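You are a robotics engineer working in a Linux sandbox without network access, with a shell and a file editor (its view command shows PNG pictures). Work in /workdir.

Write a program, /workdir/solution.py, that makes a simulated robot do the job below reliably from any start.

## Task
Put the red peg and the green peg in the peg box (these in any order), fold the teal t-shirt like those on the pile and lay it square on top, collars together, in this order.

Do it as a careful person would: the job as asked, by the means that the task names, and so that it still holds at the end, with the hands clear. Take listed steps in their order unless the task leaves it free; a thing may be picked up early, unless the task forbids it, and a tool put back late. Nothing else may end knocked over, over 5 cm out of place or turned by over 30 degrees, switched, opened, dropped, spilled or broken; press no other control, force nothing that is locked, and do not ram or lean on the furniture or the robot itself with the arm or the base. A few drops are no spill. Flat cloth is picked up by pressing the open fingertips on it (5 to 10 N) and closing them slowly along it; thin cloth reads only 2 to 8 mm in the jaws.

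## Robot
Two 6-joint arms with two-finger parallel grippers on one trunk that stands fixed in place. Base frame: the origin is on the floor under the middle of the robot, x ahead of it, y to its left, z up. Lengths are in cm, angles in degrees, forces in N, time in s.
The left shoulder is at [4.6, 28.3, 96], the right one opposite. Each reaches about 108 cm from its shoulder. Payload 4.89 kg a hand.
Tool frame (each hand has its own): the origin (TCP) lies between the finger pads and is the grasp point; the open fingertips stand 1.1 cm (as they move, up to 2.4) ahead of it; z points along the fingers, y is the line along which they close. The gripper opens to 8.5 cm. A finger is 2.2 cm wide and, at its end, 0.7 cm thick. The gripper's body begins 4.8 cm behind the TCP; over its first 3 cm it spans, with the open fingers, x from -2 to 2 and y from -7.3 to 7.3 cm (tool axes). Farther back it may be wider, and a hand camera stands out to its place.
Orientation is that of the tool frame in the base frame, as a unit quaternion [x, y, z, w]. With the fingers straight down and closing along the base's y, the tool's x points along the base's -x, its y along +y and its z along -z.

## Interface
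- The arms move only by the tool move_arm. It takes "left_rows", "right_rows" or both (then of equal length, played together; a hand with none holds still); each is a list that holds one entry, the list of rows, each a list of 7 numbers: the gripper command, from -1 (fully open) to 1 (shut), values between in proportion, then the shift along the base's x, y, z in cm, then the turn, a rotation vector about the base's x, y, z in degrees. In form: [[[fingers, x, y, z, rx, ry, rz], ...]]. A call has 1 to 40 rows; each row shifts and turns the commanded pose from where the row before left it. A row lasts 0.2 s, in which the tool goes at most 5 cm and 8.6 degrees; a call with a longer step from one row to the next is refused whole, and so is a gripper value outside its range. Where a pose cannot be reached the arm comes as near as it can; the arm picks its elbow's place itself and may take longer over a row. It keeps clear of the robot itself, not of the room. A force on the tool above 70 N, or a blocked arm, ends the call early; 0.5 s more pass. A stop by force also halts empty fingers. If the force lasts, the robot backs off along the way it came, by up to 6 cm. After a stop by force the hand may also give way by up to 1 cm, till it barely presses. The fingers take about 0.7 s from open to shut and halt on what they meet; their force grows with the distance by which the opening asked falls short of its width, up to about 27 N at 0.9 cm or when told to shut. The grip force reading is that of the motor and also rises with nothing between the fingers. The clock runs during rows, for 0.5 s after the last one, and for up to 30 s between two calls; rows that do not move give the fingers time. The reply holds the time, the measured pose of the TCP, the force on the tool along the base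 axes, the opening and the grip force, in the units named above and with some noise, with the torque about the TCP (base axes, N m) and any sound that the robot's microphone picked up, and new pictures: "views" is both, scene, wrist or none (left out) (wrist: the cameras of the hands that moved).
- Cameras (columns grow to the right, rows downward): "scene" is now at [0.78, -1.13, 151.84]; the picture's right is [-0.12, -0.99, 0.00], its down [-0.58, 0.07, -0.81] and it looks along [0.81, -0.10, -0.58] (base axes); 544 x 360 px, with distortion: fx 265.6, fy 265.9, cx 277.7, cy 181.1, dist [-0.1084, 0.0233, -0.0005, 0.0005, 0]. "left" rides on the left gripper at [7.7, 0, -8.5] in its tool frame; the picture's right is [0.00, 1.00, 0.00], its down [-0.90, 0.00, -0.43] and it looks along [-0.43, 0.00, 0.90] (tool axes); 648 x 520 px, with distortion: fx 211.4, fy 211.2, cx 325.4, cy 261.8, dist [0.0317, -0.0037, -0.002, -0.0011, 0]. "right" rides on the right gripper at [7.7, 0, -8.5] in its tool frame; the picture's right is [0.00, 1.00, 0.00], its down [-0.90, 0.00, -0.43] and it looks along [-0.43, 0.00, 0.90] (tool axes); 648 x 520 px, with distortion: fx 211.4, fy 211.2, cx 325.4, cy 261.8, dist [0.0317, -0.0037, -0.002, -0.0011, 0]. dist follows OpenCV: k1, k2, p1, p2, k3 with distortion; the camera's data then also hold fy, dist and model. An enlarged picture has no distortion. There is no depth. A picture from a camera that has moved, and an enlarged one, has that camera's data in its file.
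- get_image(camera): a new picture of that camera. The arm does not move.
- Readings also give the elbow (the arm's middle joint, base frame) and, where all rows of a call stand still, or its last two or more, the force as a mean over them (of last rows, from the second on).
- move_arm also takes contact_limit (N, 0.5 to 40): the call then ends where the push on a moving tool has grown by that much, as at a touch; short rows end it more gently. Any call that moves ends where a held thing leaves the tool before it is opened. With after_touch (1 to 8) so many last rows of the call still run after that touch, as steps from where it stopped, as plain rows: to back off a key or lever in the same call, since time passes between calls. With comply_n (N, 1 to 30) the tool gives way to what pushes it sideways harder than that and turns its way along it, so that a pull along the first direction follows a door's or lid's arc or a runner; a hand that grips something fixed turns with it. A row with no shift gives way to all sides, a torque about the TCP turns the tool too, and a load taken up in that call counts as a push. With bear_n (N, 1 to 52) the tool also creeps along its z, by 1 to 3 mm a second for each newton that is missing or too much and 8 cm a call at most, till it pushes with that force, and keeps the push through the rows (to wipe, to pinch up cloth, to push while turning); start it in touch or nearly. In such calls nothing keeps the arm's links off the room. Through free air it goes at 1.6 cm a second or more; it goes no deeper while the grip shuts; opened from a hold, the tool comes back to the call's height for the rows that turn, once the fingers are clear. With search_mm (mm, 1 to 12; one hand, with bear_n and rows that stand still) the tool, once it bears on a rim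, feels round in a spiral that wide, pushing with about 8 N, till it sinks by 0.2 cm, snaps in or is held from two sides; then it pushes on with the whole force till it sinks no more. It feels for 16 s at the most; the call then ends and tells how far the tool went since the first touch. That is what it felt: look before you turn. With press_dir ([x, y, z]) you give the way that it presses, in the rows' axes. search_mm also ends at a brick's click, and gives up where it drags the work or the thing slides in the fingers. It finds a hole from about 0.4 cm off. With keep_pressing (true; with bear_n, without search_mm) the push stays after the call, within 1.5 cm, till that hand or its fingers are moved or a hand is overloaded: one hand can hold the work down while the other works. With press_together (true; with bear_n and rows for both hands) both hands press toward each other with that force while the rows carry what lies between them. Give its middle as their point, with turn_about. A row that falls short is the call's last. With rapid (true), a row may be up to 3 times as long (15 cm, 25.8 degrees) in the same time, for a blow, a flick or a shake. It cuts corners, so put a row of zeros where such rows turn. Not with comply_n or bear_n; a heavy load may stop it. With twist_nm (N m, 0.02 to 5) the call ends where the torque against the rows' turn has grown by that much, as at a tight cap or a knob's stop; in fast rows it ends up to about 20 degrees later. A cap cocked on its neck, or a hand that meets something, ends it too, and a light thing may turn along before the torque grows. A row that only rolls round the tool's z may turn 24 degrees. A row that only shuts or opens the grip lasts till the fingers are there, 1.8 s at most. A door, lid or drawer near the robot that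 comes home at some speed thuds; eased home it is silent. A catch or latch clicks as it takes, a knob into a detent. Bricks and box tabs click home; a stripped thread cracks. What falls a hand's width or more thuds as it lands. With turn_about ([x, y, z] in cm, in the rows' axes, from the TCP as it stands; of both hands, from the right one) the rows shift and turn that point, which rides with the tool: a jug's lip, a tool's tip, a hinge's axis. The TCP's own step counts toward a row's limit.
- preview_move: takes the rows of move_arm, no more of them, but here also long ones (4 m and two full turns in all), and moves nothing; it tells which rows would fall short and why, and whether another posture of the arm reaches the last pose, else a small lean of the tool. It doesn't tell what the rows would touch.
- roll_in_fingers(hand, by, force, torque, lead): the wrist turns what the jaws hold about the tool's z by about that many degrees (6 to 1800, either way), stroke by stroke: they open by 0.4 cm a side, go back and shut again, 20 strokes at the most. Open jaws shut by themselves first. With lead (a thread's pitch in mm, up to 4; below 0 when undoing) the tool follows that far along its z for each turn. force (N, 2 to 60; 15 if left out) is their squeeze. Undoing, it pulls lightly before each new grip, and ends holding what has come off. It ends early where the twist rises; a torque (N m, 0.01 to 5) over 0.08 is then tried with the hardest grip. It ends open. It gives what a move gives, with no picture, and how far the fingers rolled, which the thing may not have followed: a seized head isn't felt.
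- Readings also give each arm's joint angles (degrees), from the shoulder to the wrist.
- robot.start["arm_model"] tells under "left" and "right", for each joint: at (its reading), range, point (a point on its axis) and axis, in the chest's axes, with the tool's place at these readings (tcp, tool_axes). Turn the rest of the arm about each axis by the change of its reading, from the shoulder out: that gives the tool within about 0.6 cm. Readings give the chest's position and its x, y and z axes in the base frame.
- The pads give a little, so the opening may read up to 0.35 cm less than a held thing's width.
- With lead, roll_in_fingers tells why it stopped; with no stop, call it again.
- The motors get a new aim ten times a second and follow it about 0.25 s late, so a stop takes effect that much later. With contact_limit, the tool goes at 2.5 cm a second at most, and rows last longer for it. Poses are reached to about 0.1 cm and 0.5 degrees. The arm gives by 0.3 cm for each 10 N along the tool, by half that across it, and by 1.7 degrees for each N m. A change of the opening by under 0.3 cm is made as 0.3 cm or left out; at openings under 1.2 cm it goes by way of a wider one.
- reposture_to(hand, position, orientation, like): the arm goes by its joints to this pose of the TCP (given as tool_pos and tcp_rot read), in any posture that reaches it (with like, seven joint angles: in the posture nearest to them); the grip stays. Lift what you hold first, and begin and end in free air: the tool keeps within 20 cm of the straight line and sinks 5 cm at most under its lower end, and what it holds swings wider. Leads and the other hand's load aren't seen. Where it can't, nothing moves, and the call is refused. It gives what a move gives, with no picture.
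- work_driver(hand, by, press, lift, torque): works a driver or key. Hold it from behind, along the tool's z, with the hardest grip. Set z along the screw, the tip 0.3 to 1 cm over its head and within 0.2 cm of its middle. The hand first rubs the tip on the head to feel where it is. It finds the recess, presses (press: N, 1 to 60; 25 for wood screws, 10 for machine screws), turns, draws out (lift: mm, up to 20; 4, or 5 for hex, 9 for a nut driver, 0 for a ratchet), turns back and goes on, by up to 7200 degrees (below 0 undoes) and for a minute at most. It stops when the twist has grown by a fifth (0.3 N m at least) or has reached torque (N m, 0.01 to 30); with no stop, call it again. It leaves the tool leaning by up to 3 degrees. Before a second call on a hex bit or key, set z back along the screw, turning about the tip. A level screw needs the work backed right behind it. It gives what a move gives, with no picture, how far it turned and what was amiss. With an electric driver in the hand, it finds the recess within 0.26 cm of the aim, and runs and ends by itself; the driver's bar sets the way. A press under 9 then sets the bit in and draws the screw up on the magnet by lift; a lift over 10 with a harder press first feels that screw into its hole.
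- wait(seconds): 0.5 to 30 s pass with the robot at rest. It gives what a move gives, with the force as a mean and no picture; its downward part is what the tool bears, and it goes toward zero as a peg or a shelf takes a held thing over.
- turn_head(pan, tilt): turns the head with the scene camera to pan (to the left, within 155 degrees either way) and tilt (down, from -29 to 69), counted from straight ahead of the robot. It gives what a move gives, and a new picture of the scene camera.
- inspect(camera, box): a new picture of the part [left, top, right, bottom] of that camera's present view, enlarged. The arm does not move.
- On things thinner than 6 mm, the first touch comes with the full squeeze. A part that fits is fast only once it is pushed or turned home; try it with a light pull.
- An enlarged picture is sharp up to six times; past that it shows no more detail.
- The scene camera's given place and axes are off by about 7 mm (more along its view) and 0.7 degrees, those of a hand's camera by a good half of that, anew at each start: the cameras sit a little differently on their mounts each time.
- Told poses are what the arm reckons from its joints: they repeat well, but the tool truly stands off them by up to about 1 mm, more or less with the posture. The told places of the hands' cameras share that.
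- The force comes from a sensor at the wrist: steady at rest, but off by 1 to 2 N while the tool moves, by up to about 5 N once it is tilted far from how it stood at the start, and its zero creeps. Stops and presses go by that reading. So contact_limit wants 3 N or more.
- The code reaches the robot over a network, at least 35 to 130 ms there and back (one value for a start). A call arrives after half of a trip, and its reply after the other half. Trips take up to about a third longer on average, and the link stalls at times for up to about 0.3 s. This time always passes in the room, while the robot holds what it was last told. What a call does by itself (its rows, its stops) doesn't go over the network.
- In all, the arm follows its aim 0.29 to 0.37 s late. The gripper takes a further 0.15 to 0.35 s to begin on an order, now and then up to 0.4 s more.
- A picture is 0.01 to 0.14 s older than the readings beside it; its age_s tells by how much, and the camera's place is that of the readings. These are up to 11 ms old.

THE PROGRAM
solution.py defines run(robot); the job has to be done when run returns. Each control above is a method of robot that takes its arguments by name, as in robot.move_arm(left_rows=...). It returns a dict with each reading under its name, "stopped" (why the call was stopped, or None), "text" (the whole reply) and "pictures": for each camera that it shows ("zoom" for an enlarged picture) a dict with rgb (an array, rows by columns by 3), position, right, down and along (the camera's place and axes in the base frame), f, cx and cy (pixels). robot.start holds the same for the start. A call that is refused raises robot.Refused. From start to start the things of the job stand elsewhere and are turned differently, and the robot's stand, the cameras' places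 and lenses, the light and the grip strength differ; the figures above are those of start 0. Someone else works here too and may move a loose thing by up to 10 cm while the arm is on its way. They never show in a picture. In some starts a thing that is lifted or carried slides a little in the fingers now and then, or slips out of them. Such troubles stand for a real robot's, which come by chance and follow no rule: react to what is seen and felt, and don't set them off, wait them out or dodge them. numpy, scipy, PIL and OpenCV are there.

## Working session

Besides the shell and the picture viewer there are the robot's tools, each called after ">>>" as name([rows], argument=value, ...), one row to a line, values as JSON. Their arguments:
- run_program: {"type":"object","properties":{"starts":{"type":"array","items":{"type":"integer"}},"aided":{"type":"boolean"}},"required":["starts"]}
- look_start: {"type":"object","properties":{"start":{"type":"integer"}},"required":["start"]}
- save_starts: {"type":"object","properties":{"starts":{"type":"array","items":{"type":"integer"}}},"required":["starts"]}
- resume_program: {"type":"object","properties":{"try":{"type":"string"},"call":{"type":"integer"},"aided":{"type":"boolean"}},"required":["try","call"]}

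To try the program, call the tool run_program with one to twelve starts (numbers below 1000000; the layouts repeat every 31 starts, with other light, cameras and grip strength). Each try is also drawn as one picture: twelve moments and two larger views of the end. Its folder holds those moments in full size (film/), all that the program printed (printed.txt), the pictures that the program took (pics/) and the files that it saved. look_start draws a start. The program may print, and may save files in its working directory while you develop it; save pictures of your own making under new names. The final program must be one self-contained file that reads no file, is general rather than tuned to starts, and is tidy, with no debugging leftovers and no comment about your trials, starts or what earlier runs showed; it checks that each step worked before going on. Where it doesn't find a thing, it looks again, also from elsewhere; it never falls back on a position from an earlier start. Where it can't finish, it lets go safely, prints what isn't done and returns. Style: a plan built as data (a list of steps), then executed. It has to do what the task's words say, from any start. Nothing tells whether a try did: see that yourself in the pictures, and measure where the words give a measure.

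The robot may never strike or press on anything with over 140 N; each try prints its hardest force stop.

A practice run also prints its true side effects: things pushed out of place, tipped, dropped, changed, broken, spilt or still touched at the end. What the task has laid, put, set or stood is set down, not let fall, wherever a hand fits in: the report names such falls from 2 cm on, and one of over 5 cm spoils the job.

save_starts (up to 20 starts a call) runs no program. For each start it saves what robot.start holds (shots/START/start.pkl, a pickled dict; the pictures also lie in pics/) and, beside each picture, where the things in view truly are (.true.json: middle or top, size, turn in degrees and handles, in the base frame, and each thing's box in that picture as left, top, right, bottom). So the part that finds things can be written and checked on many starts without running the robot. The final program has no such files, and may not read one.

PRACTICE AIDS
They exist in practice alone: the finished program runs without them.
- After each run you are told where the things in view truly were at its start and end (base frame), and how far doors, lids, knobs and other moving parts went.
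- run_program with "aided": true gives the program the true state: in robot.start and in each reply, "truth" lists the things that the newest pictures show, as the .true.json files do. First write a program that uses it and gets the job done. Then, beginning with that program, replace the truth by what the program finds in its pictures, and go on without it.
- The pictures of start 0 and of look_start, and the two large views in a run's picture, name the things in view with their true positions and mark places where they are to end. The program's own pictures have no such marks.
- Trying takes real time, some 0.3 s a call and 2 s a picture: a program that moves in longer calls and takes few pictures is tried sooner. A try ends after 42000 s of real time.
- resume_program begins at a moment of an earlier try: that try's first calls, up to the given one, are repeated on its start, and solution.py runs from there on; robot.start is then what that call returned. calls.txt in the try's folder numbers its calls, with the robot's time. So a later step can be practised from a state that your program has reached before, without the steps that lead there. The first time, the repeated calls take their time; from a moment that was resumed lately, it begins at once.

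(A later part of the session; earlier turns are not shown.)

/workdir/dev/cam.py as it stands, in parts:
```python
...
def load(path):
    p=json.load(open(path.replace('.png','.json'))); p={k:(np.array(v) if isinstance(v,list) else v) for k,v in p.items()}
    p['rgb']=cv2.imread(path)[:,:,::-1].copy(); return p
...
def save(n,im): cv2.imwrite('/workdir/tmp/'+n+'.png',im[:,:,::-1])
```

```bash
cd /workdir; ls; ls dev runs; cat dev/lib.py
```

```text
dev
pics
runs
shots
solution.py
start0
tmp
dev:
base0.py
cam.py
chain.py
e1.py
e2.py
e3.py
e4.py
fs.txt
lg.py
lib.py
mock0.py
o1.txt
o2.txt
opt.py

runs:
002_start1
004_start4
005_start4
006_start0
006_start11
006_start13
006_start15
006_start19
006_start2
006_start22
006_start25
006_start28
006_start29
006_start3
006_start9
008_start128
008_start159
008_start35
008_start4
008_start66
008_start97
import os, time, pickle
import numpy as np, cv2
from scipy.spatial.transform import Rotation as Rot
DOWN = Rot.from_quat([0,1,0,0]); HANDS=('left','right'); SIDE={'left':1,'right':-1}
A=lambda *a: np.array(a,float)
def unit(v): v=np.asarray(v,float); return v/max(np.linalg.norm(v),1e-9)
def ori(yaw=0, tilt=0, az=0):
    ax = A(np.sin(np.radians(az)), -np.cos(np.radians(az)), 0)
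    return Rot.from_rotvec(ax*np.radians(tilt))*Rot.from_euler('z',yaw,degrees=True)*DOWN
def gcmd(w): return float(np.clip(1-2*w/8.5,-1,1))
def tip(w): return 2.4-1.3*(w/8.5)**2.2
def slack(h,p,R):
    z=R.apply([0,0,1]); c=np.asarray(p)-24.2*z-A(6,42*SIDE[h],96); d=np.hypot(c[0],c[1])
    if d<16: return -10
    phi=np.arctan2(c[1],c[0])+SIDE[h]*np.arcsin(13.4/d); e=A(np.cos(phi),np.sin(phi),0); n=A(-e[1],e[0],0)
    a=-unit(np.cross(n,z)); w=c-10*a
    return 81.5-np.hypot(w@e,w[2])
LOG=open('log.txt','w') if __name__!='lib' else None
def log(*a): print(*a,file=LOG,flush=True)
class Bot:
    def __init__(s, robot):
        s.r=robot; s.last=robot.start; s.t0=time.time()
        s.w={h:(robot.start[h+'_opening'] if robot.start[h+'_opening']>1.2 else 0) for h in HANDS}
        s.p={}; s.R={}
        for h in HANDS: s.sync(h)
    def sync(s,h): s.p[h]=s.pos(h); s.R[h]=Rot.from_quat(s.last[h+'_tcp_rot'])
    def pos(s,h): return np.array(s.last[h+'_tool_pos'])
    def show(s,tag=''):
        l=s.last
        log(tag,'t=%.1f real=%d'%(l['clock'],time.time()-s.t0),*['| %s %s F%s o%.2f g%.1f'%(h[0],l[h+'_tool_pos'],l[h+'_wrist_force'],l[h+'_opening'],l[h+'_grasp_force']) for h in HANDS], (l['stopped'] or '')[:90])
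    def path(s,*keys,step=4.9,tag='',**kw):
        """keys: dicts hand->(p,R,w) (None keeps), optional n (least rows), step"""
        hs=[h for h in HANDS if any(h in k for k in keys)]; rows={h:[] for h in hs}; fast=False
        for k in keys:
            n=k.get('n',1); st=k.get('step',step); d={}; fast|=st>5
            for h in hs:
                p,R,w=(tuple(k.get(h,()))+(None,)*3)[:3]
                p=s.p[h] if p is None else np.array(p,float); R=s.R[h] if R is None else R; w=s.w[h] if w is None else w
                if slack(h,p,R)<0: log('UNREACHABLE',h,p,slack(h,p,R))
                d[h]=(p-s.p[h],(R*s.R[h].inv()).as_rotvec(degrees=True),s.w[h],w); s.p[h],s.R[h],s.w[h]=p,R,w
                n=max(n,int(np.ceil(np.linalg.norm(d[h][0])/st)),int(np.ceil(np.linalg.norm(d[h][1])/(8.5*max(1,st/5)))))
            for h in hs:
                dp,dr,w0,w1=d[h]
                rows[h]+=[[gcmd(w0+(w1-w0)*(i+1)/n),*map(float,dp/n),*map(float,dr/n)] for i in range(n)]
        if fast: kw['rapid']=True
        n=len(rows[hs[0]])
        for i in range(0,n,40):
            s.last=s.r.move_arm(**{h+'_rows':[v[i:i+40]] for h,v in rows.items()},**kw)
            if s.last['stopped']: break
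        s.show(tag+' n=%d'%n)
        for h in hs:
            if s.last['stopped'] or 'bear_n' in kw or np.linalg.norm(s.pos(h)-s.p[h])>1.5:
                if not s.last['stopped'] and 'bear_n' not in kw: log('   OFF',h,s.p[h],[l for l in s.last['text'].split('\n') if 'short' in l])
                s.sync(h)
        return s.last
    def snap(s,name,cam='scene',box=None):
        r=s.r.get_image(camera=cam) if box is None else s.r.inspect(camera=cam,box=[int(x) for x in box])
        p=list(r['pictures'].values())[0]; s.tr=None
        for t in r.get('truth') or []:
            if 'teal' in t['name']: s.tr=t; log('  ',name,{k:v for k,v in t.items() if k not in ('name','box','corners')})
        p['truth']=r.get('truth'); pickle.dump(p,open(name+'.pkl','wb')); return p
def thing(rep,n): return [t for t in rep['truth'] if t['name']==n][0]
def pegs_truth(b):
    st=b.r.start; bx=thing(st,'eid pegs'); box=np.array(bx['top']); by=(bx['yaw']+180)%180-90
    ax=A(-np.sin(np.radians(by)),np.cos(np.radians(by)),0)
    b.path(dict(right=([55,-50,105],ori(),4)),step=10)
    for n,off in (('red peg',2),('green peg',-2)):
        t=thing(st,n); p=np.array(t['centre']); h='left'
        R=ori(t['yaw'],15 if slack(h,p+[0,0,2],ori())<1 else 0,-42); z=R.apply([0,0,1])
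        b.path(dict(left=(p-z*10,R,4.5),step=10),dict(left=(p-z*1.9,),step=3),dict(n=1),dict(left=(None,None,0)),dict(n=2),
               dict(left=(p+[0,0,12],)),dict(left=(box+ax*off+[0,0,12],ori(by)),step=10),dict(left=(box+ax*off+[0,0,3.4],),step=3),dict(n=1),dict(left=(None,None,3.2)),dict(n=2),dict(left=(box+ax*off+[0,0,14],)),tag='peg')
def variant(robot,table):
    log(os.getcwd())
    f=robot.start['pictures']['scene']['f']
    return int(np.argmin([abs(f-x) for x in table]))
```

```bash
cd /workdir/dev; cat e4.py; cat mock0.py; cat cam.py; cat lg.py
```

```text
FS=[248.3, 311.0, 292.2, 276.9, 288.0, 249.4]
ZB=[110,20,440,300]
def pinch(b,h,xy,R,w,z0=77.0):
    b.path({h:([xy[0],xy[1],88],R,w),'step':10},{h:([xy[0],xy[1],z0+tip(w)],)},tag='above')
    b.path({h:([xy[0],xy[1],73.5+tip(w)],)},step=1,contact_limit=6,tag='touch')
    b.path({h:(b.p[h]+[0,0,tip(0)-tip(w)-0.15],None,0),'n':5},dict(n=2),tag='close')
def side(h): az=-55*SIDE[h]; return ori(az,90,az)
def midair(b,h,idx,name):
    o='left' if h=='right' else 'right'
    R=side(h); z=R.apply([0,0,1])
    b.snap(name+'0',box=ZB); q=np.array(b.tr['own_corners'][idx]); low=min(c[2] for c in b.tr['own_corners'])
    r=(q-b.p[o])[:2]
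    if q[2]>low+1.5 and np.linalg.norm(r)>2:
        want=np.degrees(np.arctan2(-z[1],-z[0])); d=(want-np.degrees(np.arctan2(r[1],r[0]))+180)%360-180
        j=b.last[o+'_joint angles'][6]; d=float(np.clip(d,-165-j,165-j) if o=='left' else np.clip(d,j-165,j+165)); log('turn',d,j)
        b.path({o:(None,Rot.from_euler('z',d,degrees=True)*b.R[o]),h:(q-z*18,R,8.5)},dict(n=5),tag='turn')
        b.snap(name+'1',box=ZB); q=np.array(b.tr['own_corners'][idx])
    b.path({h:(q-z*14+[0,0,2],R,8.5)},tag='pre')
    b.snap(name+'2',cam=h); q=np.array(b.tr['own_corners'][idx]) if b.tr else q
    g=q+unit(b.p[o]-q)*2.2+z*0.5
    b.path({h:(g,)},dict(n=1),{h:(None,None,0),'n':3},dict(n=2),tag='grab')
    b.snap(name+'3',cam=h)
    return np.linalg.norm(g-b.p[o])
def stretch(b,L,yc=-5,x=47,z=122):
    P=lambda L:dict(left=([x,yc+L/2,z],ori(-90)),right=([x,yc-L/2,z],ori(90)))
    b.path(P(L-8),P(L-1),tag='spread')
    b.path(P(L+9),contact_limit=4,tag='taut')
    L=np.linalg.norm(b.p['left']-b.p['right']); log('L',L)
    L-=1
    b.path(dict(P(L),n=1),dict(n=3),tag='ease'); b.snap('hang',box=[100,20,450,300]); return L
def lay(b,L,yc=-5):
    P=lambda x,z,t=0:dict(left=([x,yc+L/2,z],ori(-90,t)),right=([x,yc-L/2,z],ori(90,t)))
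    b.path(dict(P(47,95),step=8),P(60,84),P(85,84,10),P(100,78,28),tag='lay')
    b.path(dict(left=(None,None,4),right=(None,None,4),n=2),dict(n=2),P(98,88,28),tag='free')
def fling(b,L,yc=-5):
    P=lambda x,z,t=0:dict(left=([x,yc+L/2,z],ori(-90,t)),right=([x,yc-L/2,z],ori(90,t)))
    b.path(P(40,126),dict(P(80,116,10),step=14),dict(P(88,100,10),step=14),dict(P(80,86),step=8),P(62,78),tag='fling')
    b.path(dict(left=(None,None,4),right=(None,None,4),n=2),dict(n=2),P(60,88),tag='free')
def run(robot):
    b=Bot(robot); V=variant(robot,FS); print('variant',V)
    S2=np.array(thing(robot.start,'teal t-shirt')['own_corners'][3])
    robot.turn_head(pan=-3,tilt=42)
    pegs_truth(b)
    across=V in (0,2,4); w=[4,4,3,5,5,3][V]
    pinch(b,'left',S2[:2]+([0,-2.3] if across else [0,-w/2+0.8]),ori(-90 if across else 0),w)
    k=dict(right=([39,2,84],side('right'),8.5)) if V!=4 else {}
    b.path(dict(left=([76,8,100],ori(-60)),step=7),dict(left=([49,20,139],ori(-60)),step=7,**k),dict(n=5),tag='lift')
    b.snap('h1',box=ZB); oc=np.array(b.tr['own_corners']); low=int(np.argmin(oc[:2,2]))
    if V in (0,1): L=midair(b,'right',2,'m')
    elif V==2: L=midair(b,'right',low,'m')
    elif V in (3,5):
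        midair(b,'right',low,'m')
        b.path(dict(left=([52,32,112],),right=([48,0,100],)),dict(left=(None,None,8.5)),dict(n=2),dict(left=([48,28,120],ori(-55,30,-55)),right=([48,-18,110],ori(60,45,55))),dict(left=([42,4,106],side('left')),right=([49,-20,139],ori(60))),dict(n=5),tag='swap')
        L=midair(b,'left',1-low,'n')
    else:
        b.path(dict(left=([66,-10,134],ori(-60,30,-40))),dict(left=([68,-8,122],ori(-60,10,-30))),dict(left=([68,28,88],ori(-90))),tag='drape')
        b.snap('d',box=[170,110,370,260]); q=np.array(b.tr['own_corners'][2]); d=unit((b.p['left']-q)[:2])
        pinch(b,'right',q[:2]+d*2.3,ori(np.degrees(np.arctan2(d[1],d[0]))),4); L=50
        b.path(dict(left=([62,22,122],),right=([62,-22,122],ori(90))),tag='up')
    L=stretch(b,L)
    (fling if V in (1,5) else lay)(b,L)
    b.path(dict(left=([55,45,110],ori(-45)),right=([55,-50,110],ori(45)),step=12),tag='away')
    b.snap('end',box=[170,90,380,260])
    for i in range(3): robot.wait(seconds=1); log('idle',time.time()-b.t0)
import pickle,sys,os,numpy as np,json
from scipy.spatial.transform import Rotation as Rot
class M:
    Refused=Exception
    def __init__(s,n):
        s.start=pickle.load(open(f'/workdir/shots/{n}/start.pkl','rb')); s.st=dict(s.start)
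        th={}
        for c in ['scene','left','right']:
            for t in json.load(open(f'/workdir/shots/{n}/pics/000_{c}.true.json'))['things']: th[t['name']]=t
        s.start['truth']=s.st['truth']=list(th.values())
    def move_arm(s,rapid=False,**kw):
        for h in ('left','right'):
            if h+'_rows' in kw:
                rows=kw[h+'_rows'][0]; assert 1<=len(rows)<=40
                for r in rows:
                    assert np.linalg.norm(r[1:4])<=(15 if rapid else 5) and np.linalg.norm(r[4:])<=(25.8 if rapid else 8.6),r
                    s.st[h+'_tool_pos']=list(np.round(np.array(s.st[h+'_tool_pos'])+r[1:4],2).tolist()); s.st[h+'_tcp_rot']=(Rot.from_rotvec(r[4:],degrees=True)*Rot.from_quat(s.st[h+'_tcp_rot'])).as_quat()
        s.st['clock']+=len(rows)*.2+.6
        return dict(s.st)
    def __getattr__(s,n):
        def f(**kw):
            r=dict(s.st); r['truth']=[dict(name='teal t-shirt',own_corners=(np.array([[0,-2,-61],[4,2,-40],[-3,3,-57],[0,0,0]])+max(s.st['left_tool_pos'],s.st['right_tool_pos'],key=lambda p:p[2])).tolist())]; return r
        return f
os.chdir('/workdir/tmp'); g={'__name__':'sol'}; exec(open('/workdir/solution.py').read(),g)
for n in sys.argv[1:]: g['run'](M(int(n)))
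import numpy as np, cv2, json, pickle
def load(path):
    p=json.load(open(path.replace('.png','.json'))); p={k:(np.array(v) if isinstance(v,list) else v) for k,v in p.items()}
    p['rgb']=cv2.imread(path)[:,:,::-1].copy(); return p
def project(p,P):
    d=np.asarray(P,float)-p['position']; z=d@p['along']; zz=np.maximum(z,1e-3); x=d@p['right']/zz; y=d@p['down']/zz
    r2=x*x+y*y
    if p.get('dist') is not None:
        k1,k2,p1,p2,k3=p['dist']; g=1+k1*r2+k2*r2**2+k3*r2**3
        x,y=x*g+2*p1*x*y+p2*(r2+2*x*x), y*g+p1*(r2+2*y*y)+2*p2*x*y
    u=p['f']*x+p['cx']; v=p.get('fy',p['f'])*y+p['cy']
    bad=(z<=0)|(r2>4.5)
    return np.stack([np.where(bad,-1e4,u),np.where(bad,-1e4,v)],-1)
def top(p,x0,x1,y0,y1,s=6,z=74.):
    xs=x1-(np.arange(int((x1-x0)*s))+.5)/s; ys=y1-(np.arange(int((y1-y0)*s))+.5)/s
    X,Y=np.meshgrid(xs,ys,indexing='ij')
    uv=project(p,np.stack([X,Y,X*0+z],-1)).astype(np.float32)
    return cv2.remap(p['rgb'],uv[...,0],uv[...,1],cv2.INTER_CUBIC)
def grid(im,x0,x1,y0,y1,s=6,d=10):
    im=im.copy()
    for x in range(int(np.ceil(x0/d))*d,int(x1)+1,d):
        r=int((x1-x)*s); cv2.putText(im,str(x),(0,r),0,.4,(255,255,0),1)
        for y in range(int(np.ceil(y0/d))*d,int(y1)+1,d): cv2.drawMarker(im,(int((y1-y)*s),r),(255,255,255),0,5)
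    for y in range(int(np.ceil(y0/d))*d,int(y1)+1,d): cv2.putText(im,str(y),(int((y1-y)*s)-8,10),0,.4,(255,255,0),1)
    return im
def save(n,im): cv2.imwrite('/workdir/tmp/'+n+'.png',im[:,:,::-1])
import sys,re
for d in sys.argv[1:]:
    print('==',d)
    for l in open(f'/workdir/runs/{d}/log.txt'):
        l=re.sub(r"'centre': \[.*?\], |'top_z': [\d.]+, |'own_corners': |'lies_open': |'neck': ",'',l.rstrip()); l=re.sub(r'(\d\.\d)\d+(?=[,\]])',r'\1',l).replace(', ',',').replace('stopped in row','ST')
        print(l[:190])
```

View /workdir/start0/pics/000_scene.png

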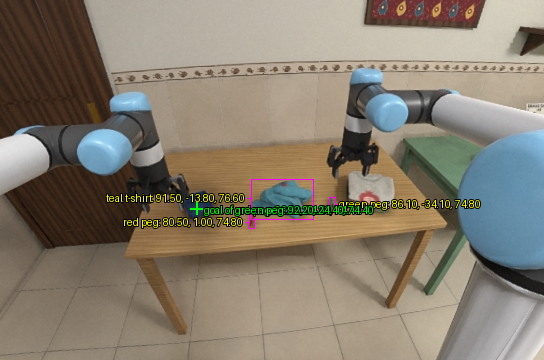

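```bash
cd /workdir; ls tmp runs/008_start66 runs/004_start4 runs/004_start4/pics; python3 dev/lg.py 008_start66; cat dev/chain.py dev/opt.py; cat dev/o1.txt dev/o2.txt | tail -30
```

```text
runs/004_start4:
calls.txt
film
film.png
heap.pkl
heapz.pkl
pics
pile.pkl
pilez.pkl
printed.txt
scene.pkl
scenez.pkl
solution.py

runs/004_start4/pics:
000_left.json
000_left.png
000_right.json
000_right.png
000_scene.json
000_scene.png
002_right.json
002_right.png
003_zoom.json
003_zoom.png
006_right.json
006_right.png
007_zoom.json
007_zoom.png
009_scene.json
009_scene.png
010_zoom.json
010_zoom.png

runs/008_start66:
calls.txt
end.pkl
film
film.png
h1.pkl
hang.pkl
log.txt
m0.pkl
m2.pkl
m3.pkl
pics
printed.txt
solution.py

tmp:
a.png
d.pkl
end.pkl
h1.pkl
hang.pkl
log.txt
m0.pkl
m0.png
m1.pkl
m1.png
m2.pkl
m3.pkl
n0.pkl
n1.pkl
n2.pkl
n3.pkl
== 008_start66
/workdir/runs/008_start66
 n=3 t=2.6 real=9 | l [58.7,23.5,108.4] F[0.8,0.1,-0.1] o8.53 g0.0 | r [54.9,-49.9,104.9] F[-0.7,0.8,0.2] o4.04 g0.0
peg n=27 t=9.8 real=35 | l [85.9,30.4,88.3] F[-0.2,0.1,-1.0] o3.20 g0.1 | r [54.9,-49.9,104.9] F[-0.9,0.4,0.2] o4.04 g0.1
peg n=32 t=17.9 real=67 | l [84.7,26.6,88.3] F[-0.1,0.7,-0.1] o3.20 g0.0 | r [55.0,-49.9,104.9] F[-0.1,0.4,0.0] o4.04 g0.1
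above n=7 t=20.1 real=73 | l [81.2,8.5,79.2] F[0.5,0.9,-0.1] o2.92 g0.0 | r [54.9,-49.9,104.9] F[-0.2,0.3,-0.1] o4.04 g0.2
touch n=4 t=22.2 real=119 | l [81.3,8.5,76.5] F[-0.3,0.2,1.4] o2.92 g0.6 | r [54.9,-49.9,104.9] F[-0.2,0.2,-0.2] o4.04 g0.0 ST 4 (left hand): the force on the tool changed by as much as was 
close n=7 t=25.4 real=241 | l [81.2,8.5,76.5] F[-0.5,0.3,2.5] o0.36 g23.6 | r [54.9,-49.9,104.9] F[-0.2,0.3,0.2] o4.04 g0.0
lift n=18 t=28.9 real=383 | l [51.9,18.7,134.6] F[-0.2,0.1,-1.1] o0.36 g23.8 | r [41.7,-6.4,87.5] F[0.5,0.7,-3.2] o8.08 g0.0
   OFF left [ 49.  20. 139.] ['right hand out of reach,approached as far as the arm can: row 12 (row 12: joint 4 at its end (1 is at the shoulder); short by 3.2 cm and 6.0 degrees)']
   OFF right [39.  2. 84.] ['right hand out of reach,approached as far as the arm can: row 12 (row 12: joint 4 at its end (1 is at the shoulder); short by 3.2 cm and 6.0 degrees)']
   h1 {[[52.3,16.7,94.9],[46.7,17.3,79.3],[55.3,17.1,84.3],[50.8,20.8,133.2]],0.1,[50.9,25.0,110.2]}
   m0 {[[52.9,16.3,94.9],[48.0,17.6,79.2],[56.5,17.1,84.4],[50.8,20.7,133.2]],0.1,[51.2,24.9,110.1]}
pre n=3 t=30.8 real=444 | l [51.9,18.7,134.6] F[0.1,0.3,-0.8] o0.36 g24.4 | r [41.7,-5.3,87.1] F[0.7,0.8,-3.0] o8.53 g0.1
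   OFF right [39.96992989  6.13187138 81.2       ] ['right hand out of reach,approached as far as the arm can: row 1 (row 1: joint 4 at its end (1 is at the shoulder); short by 3.5 cm and 5.
   m2 {[[55.1,14.8,95.0],[51.1,14.9,78.9],[59.2,15.3,84.7],[50.8,20.8,133.2]],0.1,[51.7,23.9,109.7]}
grab n=11 t=44.4 real=874 | l [51.9,18.6,134.5] F[-0.2,0.2,-0.3] o0.36 g23.7 | r [51.4,15.4,81.1] F[0.7,0.3,-3.4] o0.32 g3.6
   m3 {[[54.5,15.5,94.9],[52.2,15.7,79.0],[58.1,15.3,84.5],[50.8,20.7,133.2]],0.1,[51.9,24.6,109.9]}
spread n=14 t=48.2 real=1016 | l [47.0,21.2,122.0] F[0.2,-0.6,-0.2] o0.36 g23.8 | r [46.9,-31.3,122.0] F[-0.4,1.1,-0.7] o0.32 g3.8
taut n=2 t=51.0 real=1109 | l [47.0,25.4,121.9] F[-0.1,-3.7,-0.2] o0.36 g24.5 | r [46.9,-35.5,121.9] F[-0.4,3.7,-0.3] o0.32 g4.4 ST 2 (left hand): the force on the tool changed by as much as
L 61.03002375880252
ease n=4 t=52.5 real=1151 | l [47.0,25.0,122.0] F[-0.1,-2.3,-0.2] o0.36 g23.5 | r [47.0,-35.0,122.0] F[-0.4,2.3,-0.4] o0.32 g4.2
   hang {[[45.4,-9.2,100.3],[47.4,-36.7,120.8],[49.8,-16.9,92.0],[47.0,27.4,120.6]],0.1,[47.5,9.4,100.0]}
lay n=18 t=57.0 real=1325 | l [99.9,25.0,78.0] F[0.8,-2.6,-0.7] o0.36 g23.2 | r [100.0,-35.0,78.4] F[-3.2,2.4,5.2] o0.32 g3.9
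free n=7 t=61.0 real=1463 | l [97.9,24.9,87.9] F[-0.3,0.4,-0.2] o4.04 g0.0 | r [98.0,-35.0,88.0] F[-0.9,0.1,-1.2] o4.00 g0.0
away n=5 t=62.9 real=1472 | l [55.0,45.0,110.0] F[-0.4,0.5,-0.5] o4.04 g0.1 | r [55.0,-50.0,110.0] F[-0.1,0.6,-0.2] o4.04 g0.1
   end {[[82.5,-5.0,75.7],[102.0,-25.4,74.7],[75.6,-15.1,74.8],[102.0,28.7,74.6]],0.5,[80.8,12.6,74.2]}
idle 1480.7603764533997
idle 1486.3796527385712
idle 1491.5057277679443
import numpy as np
def sim(rows,L=41,drag=0.0,tau=0.1,mu=0.8,N=14,extra=1.0):
    # rows: (B,T,2) absolute waypoints, one per 0.2 s; z above table
    rows=np.asarray(rows,float); B,T,_=rows.shape; dt=0.004; l=L/N
    X=rows[:,:1].copy()+np.stack([np.zeros(N+1),-l*np.arange(N+1)],-1)[None]; V=X*0
    f1=rows[:,0].copy(); f2=f1.copy(); w=np.ones(N+1); w[0]=0; land=np.full(B,np.nan); far=X[:,-1,0].copy()
    for k in range(int((T*0.2+extra)/dt)):
        t=min(k*dt/0.2,T-1-1e-6); i=int(t); c=rows[:,i]+(rows[:,i+1]-rows[:,i])*(t-i)
        f1+=(c-f1)*dt/tau; f2+=(f1-f2)*dt/tau
        tg=np.gradient(X,axis=1); tg/=np.linalg.norm(tg,axis=2,keepdims=True)+1e-9; n=np.stack([-tg[...,1],tg[...,0]],-1)
        vn=(V*n).sum(-1,keepdims=True); V=V-dt*drag*np.abs(vn)*vn*n-dt*0.3*V; V[...,1]-=981*dt
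        P=X+V*dt; P[:,0]=f2
        for it in range(12):
            for o in (0,1):
                a=np.arange(o,N,2); d=P[:,a+1]-P[:,a]; q=np.linalg.norm(d,axis=2,keepdims=True); e=d*(1-l/q)/(w[a]+w[a+1])[None,:,None]
                P[:,a]+=e*w[a][None,:,None]; P[:,a+1]-=e*w[a+1][None,:,None]
            if it==0: pen=np.zeros(P.shape[:2])
            p=np.maximum(-P[...,1],0)*(P[...,0]>0); p[:,0]=0; P[...,1]+=p
            dx=P[...,0]-X[...,0]; P[...,0]-=np.clip(dx,-mu*p,mu*p)
        V=(P-X)/dt; X=P
        m=np.isnan(land)&(X[:,-1,1]<0.05)&(X[:,-1,0]>0); land[m]=X[m,-1,0]
    return X,land
if __name__=='__main__':
    np.set_printoptions(precision=0,suppress=True,linewidth=200)
    def mk(keys):
        r=[np.array(keys[0],float)]
        for *p,n in keys[1:]:
            a=r[-1]; r+=[a+(np.array(p)-a)*(i+1)/n for i in range(n)]
        return np.array(r+[r[-1]]*(16-len(r)))
    S={'v5':[(-10,46),(-17,50,2),(23,40,3),(31,24,2),(23,10,3),(5,2,4)],
       'A':[(-12,46),(28,46,3),(28,32,1),(24,18,1),(16,8,1)],
       'B':[(-12,46),(28,46,3),(22,33,1),(16,20,1),(10,8,1)],
       'C':[(-14,44),(14,44,2),(27,39,1),(27,25,1),(22,12,1),(16,6,1)],
       'D':[(-2,45),(26,45,2),(28,31,1),(24,17,1),(16,8,1)],
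       'E':[(16,45),(-12,45,2),(30,45,3),(28,31,1),(24,17,1),(16,8,1)],
       'F':[(4,45),(-24,45,2),(18,45,3),(17,31,1),(14,17,1),(10,8,1)],
       'G':[(-24,45),(18,45,3),(17,31,1),(14,17,1),(10,8,1)],
       'H':[(16,45),(-12,45,2),(16,45,2),(28,38,1),(28,24,1),(22,11,1),(16,8,1)],
       'I':[(28,45),(-14,45,3),(28,45,3),(28,31,1),(24,17,1),(16,8,1)],}
    for drag in (0,0.02):
      for tau in (0.06,0.12):
        X,land=sim([mk(k) for k in S.values()],drag=drag,tau=tau)
        print(drag,tau,{k:(int(np.nan_to_num(a)),int(x[-1,0]),int(x[:,0].max())) for k,x,a in zip(S,X,land)})
from chain import *
import sys
np.set_printoptions(precision=0,suppress=True,linewidth=200)
rng=np.random.default_rng(int(sys.argv[1])); T=11; L=41; clear=float(sys.argv[2])
def build(p):
    B=len(p); d=p[:,2:].reshape(B,T,2); d=d*np.minimum(1,14.5/np.linalg.norm(d,axis=2,keepdims=True))
    r=np.zeros((B,T+1,2)); r[:,0]=np.clip(p[:,:2],[-48,L+3],[-3,56])
    for i in range(T):
        z=np.clip(r[:,i,1]+d[:,i,1],clear if i<7 else 5,56); r[:,i+1,1]=z; r[:,i+1,0]=np.clip(r[:,i,0]+d[:,i,0],-48,-0.008*np.maximum(z-25,0)**2)
    return r
OFF=np.array([100.,0])
mu=np.r_[-10,45,np.array([[-8,2],[-14,0],[-14,0],[14,0],[14,0],[14,0],[3,10],[0,-14],[0,-14],[-2,-12],[-6,-6]]).ravel()].astype(float); sd=np.ones_like(mu)*4
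for it in range(30):
    p=mu+sd*rng.normal(size=(128,len(mu))); p[0]=mu; r=build(p)+OFF; sc=[]
    for dg,tau in ((0.015,0.07),(0.028,0.11)):
        X,land=sim(r,drag=dg,tau=tau,extra=0.5,N=10); sc.append(X[:,-1,0]-100-0.5*np.maximum(X[:,0,1]-8,0)-3*X[:,-1,1]-0.1*np.maximum(100-np.nan_to_num(land),0))
    sc=0.3*sc[0]+0.7*sc[1]
    e=np.argsort(-sc)[:14]; mu=p[e].mean(0); sd=0.6*sd+0.4*(p[e].std(0)+0.5)
r=build(mu[None]); print(r[0].T)
for dg in (0.01,0.02,0.03):
  for tau in (0.06,0.12):
    X,land=sim(r+OFF,drag=dg,tau=tau); print(dg,tau,land-100,X[0,-1]-OFF,round(X[0,:,0].max()-100))
[[-12. -10. -24. -39. -27. -14.  -2.  -4.  -1.  -0.  -0.  -0.]
 [ 44.  43.  42.  42.  51.  45.  42.  48.  34.  20.  14.   5.]]
0.01 0.06 [28.] [26.  0.] 26
0.01 0.12 [22.] [21.  0.] 21
0.02 0.06 [23.] [23.  0.] 23
0.02 0.12 [17.] [17.  0.] 17
0.03 0.06 [19.] [19.  0.] 19
0.03 0.12 [12.] [12.  0.] 12
[[ -3.  -8. -22. -36. -26. -14.  -1.  -4.  -1.  -0.  -1.  -0.]
 [ 44.  36.  36.  36.  46.  37.  36.  48.  34.  20.   5.   5.]]
0.01 0.06 [-3.] [27.  0.] 27
0.01 0.12 [-3.] [22.  0.] 22
0.02 0.06 [-3.] [25.  0.] 25
0.02 0.12 [-3.] [18.  0.] 18
0.03 0.06 [-3.] [21.  0.] 21
0.03 0.12 [-3.] [14.  0.] 14
```

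```bash
cd /workdir/dev; cat > /tmp/v.py <<'E'
from cam import *
a=pickle.load(open('../runs/004_start4/pilez.pkl','rb')); b=pickle.load(open('../runs/008_start66/end.pkl','rb')); c=pickle.load(open('../runs/008_start35/end.pkl','rb')); d=pickle.load(open('../runs/008_start66/hang.pkl','rb'))
ims=[cv2.resize(x['rgb'],(640,500)) for x in (a,b,c,d)]
save('a',np.vstack([np.hstack(ims[:2]),np.hstack(ims[2:])]))
E
PYTHONPATH=. python3 /tmp/v.py; cat ../shots/4/pics/000_scene.true.json | head -c 3000
```

```text
{"time_s": 0.0, "things": [{"name": "red peg", "centre": [73.6, 16.5, 74.8], "size": [7.2, 1.6, 1.6], "yaw": 45.0, "tilt": 0, "foot_top_z": [74.0, 75.6], "box": [228, 190, 242, 203]}, {"name": "eid pegs", "top": [85.4, 28.5, 74.4], "size": [10.4, 12.4], "yaw": -108.0}, {"name": "green peg", "centre": [71.9, -25.4, 74.8], "size": [7.2, 1.6, 1.6], "yaw": -42.0, "tilt": 0, "foot_top_z": [74.0, 75.6], "box": [327, 190, 339, 204]}, {"name": "teal t-shirt", "centre": [81.5, -3.8, 76.6], "corners": [[82.1, -17.2, 77.0], [92.9, -0.3, 74.3], [80.2, 11.1, 74.8], [69.1, -7.2, 74.6]], "top_z": 82.1, "own_corners": [[76.0, -6.1, 74.6], [78.5, -1.5, 74.2], [82.4, -7.2, 74.1], [81.3, 10.8, 74.7]], "lies_open": 0.2, "neck": [85.4, 0.0, 74.2], "box": [249, 162, 311, 204]}, {"name": "folded t-shirt", "centre": [78.7, -43.7, 79.2], "size": [21.5, 24.4, 2.1], "yaw": -87.0, "tilt": 0, "foot_top_z": [78.1, 80.2], "box": [345, 161, 404, 198]}, {"name": "folded t-shirt", "centre": [80.0, -43.5, 77.1], "size": [21.5, 24.4, 2.1], "yaw": -86.0, "tilt": 0, "foot_top_z": [75.9, 78.3], "box": [344, 165, 403, 201]}, {"name": "folded t-shirt", "centre": [79.3, -43.2, 75.0], "size": [21.5, 24.4, 2.1], "yaw": -89.0, "tilt": 0, "foot_top_z": [73.8, 76.2], "box": [343, 172, 399, 205]}, {"name": "peg box",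 "centre": [85.4, 28.5, 75.7], "size": [11.0, 13.0, 3.5], "yaw": -108.0, "tilt": 0, "foot_top_z": [74.0, 77.5], "box": [193, 163, 227, 190]}]}Traceback (most recent call last):
  File "/tmp/v.py", line 1, in <module>
    from cam import *
  File "/workdir/dev/cam.py", line 1, in <module>
    import numpy as np, cv2, json, pickle
ModuleNotFoundError: No module named 'cv2'
```

View /workdir/tmp/a.png

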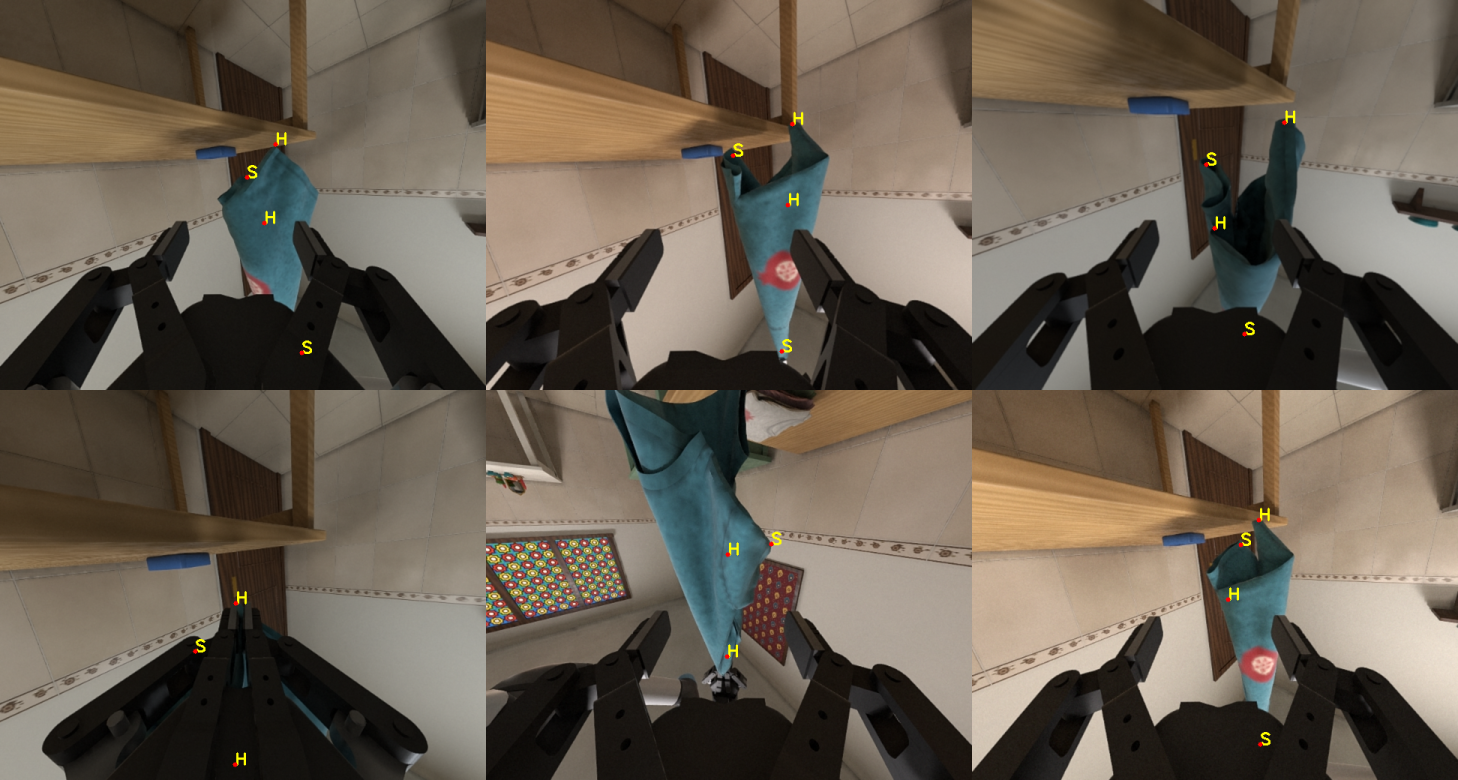

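```bash
cd /workdir/dev; echo $PYTHONPATH; python3 - < /tmp/v.py
```

```text
  File "<stdin>", line 3, in <module>
KeyError: 'rgb'
```

View /workdir/tmp/a.png

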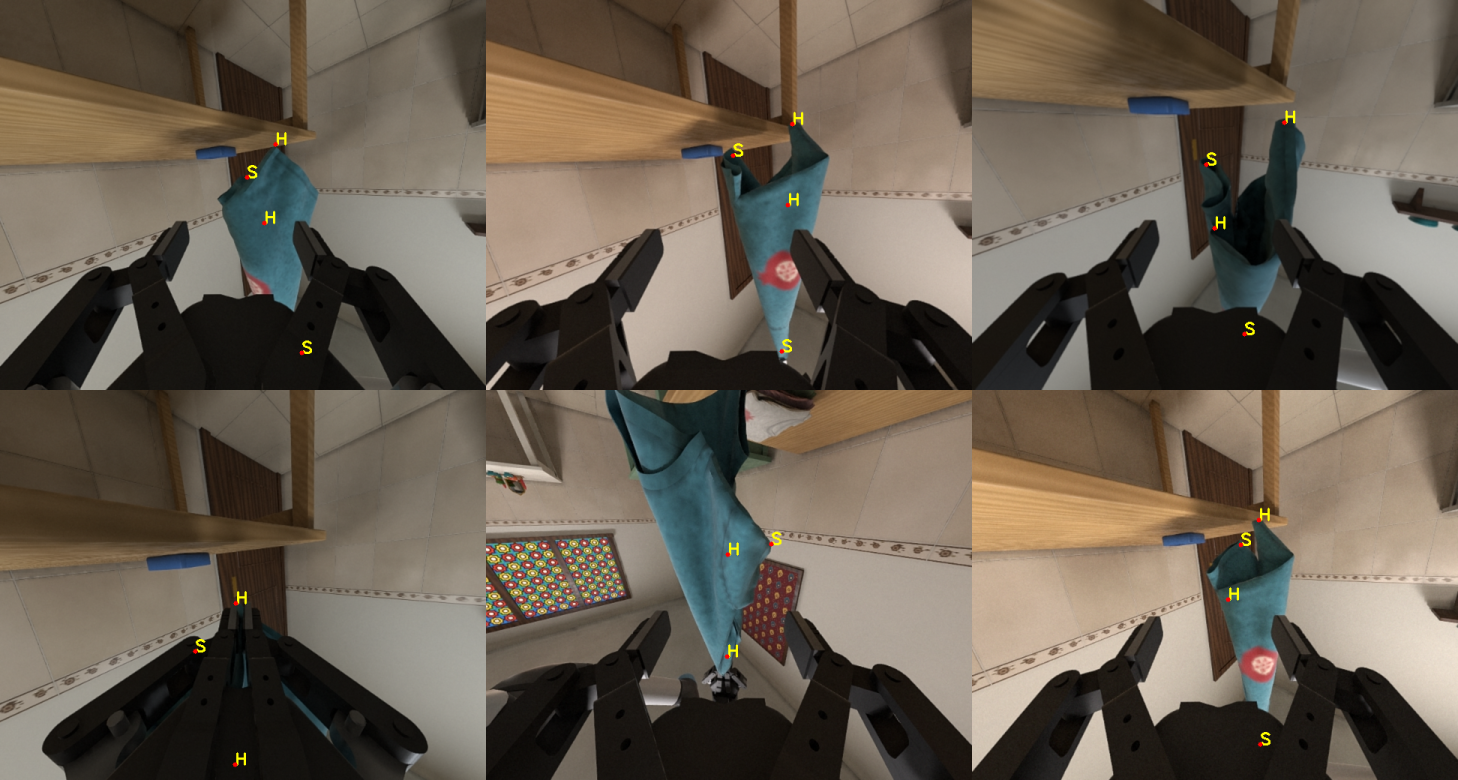

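```bash
cd /workdir/dev; python3 - <<'E'
from cam import *
a=load('../runs/004_start4/pics/003_zoom.png'); b=pickle.load(open('../runs/008_start66/end.pkl','rb')); c=pickle.load(open('../runs/008_start35/end.pkl','rb')); d=pickle.load(open('../runs/008_start66/hang.pkl','rb'))
ims=[cv2.resize(x['rgb'],(640,500)) for x in (a,b,c,d)]
save('a',np.vstack([np.hstack(ims[:2]),np.hstack(ims[2:])]))
E
```

```text
(no output)
```

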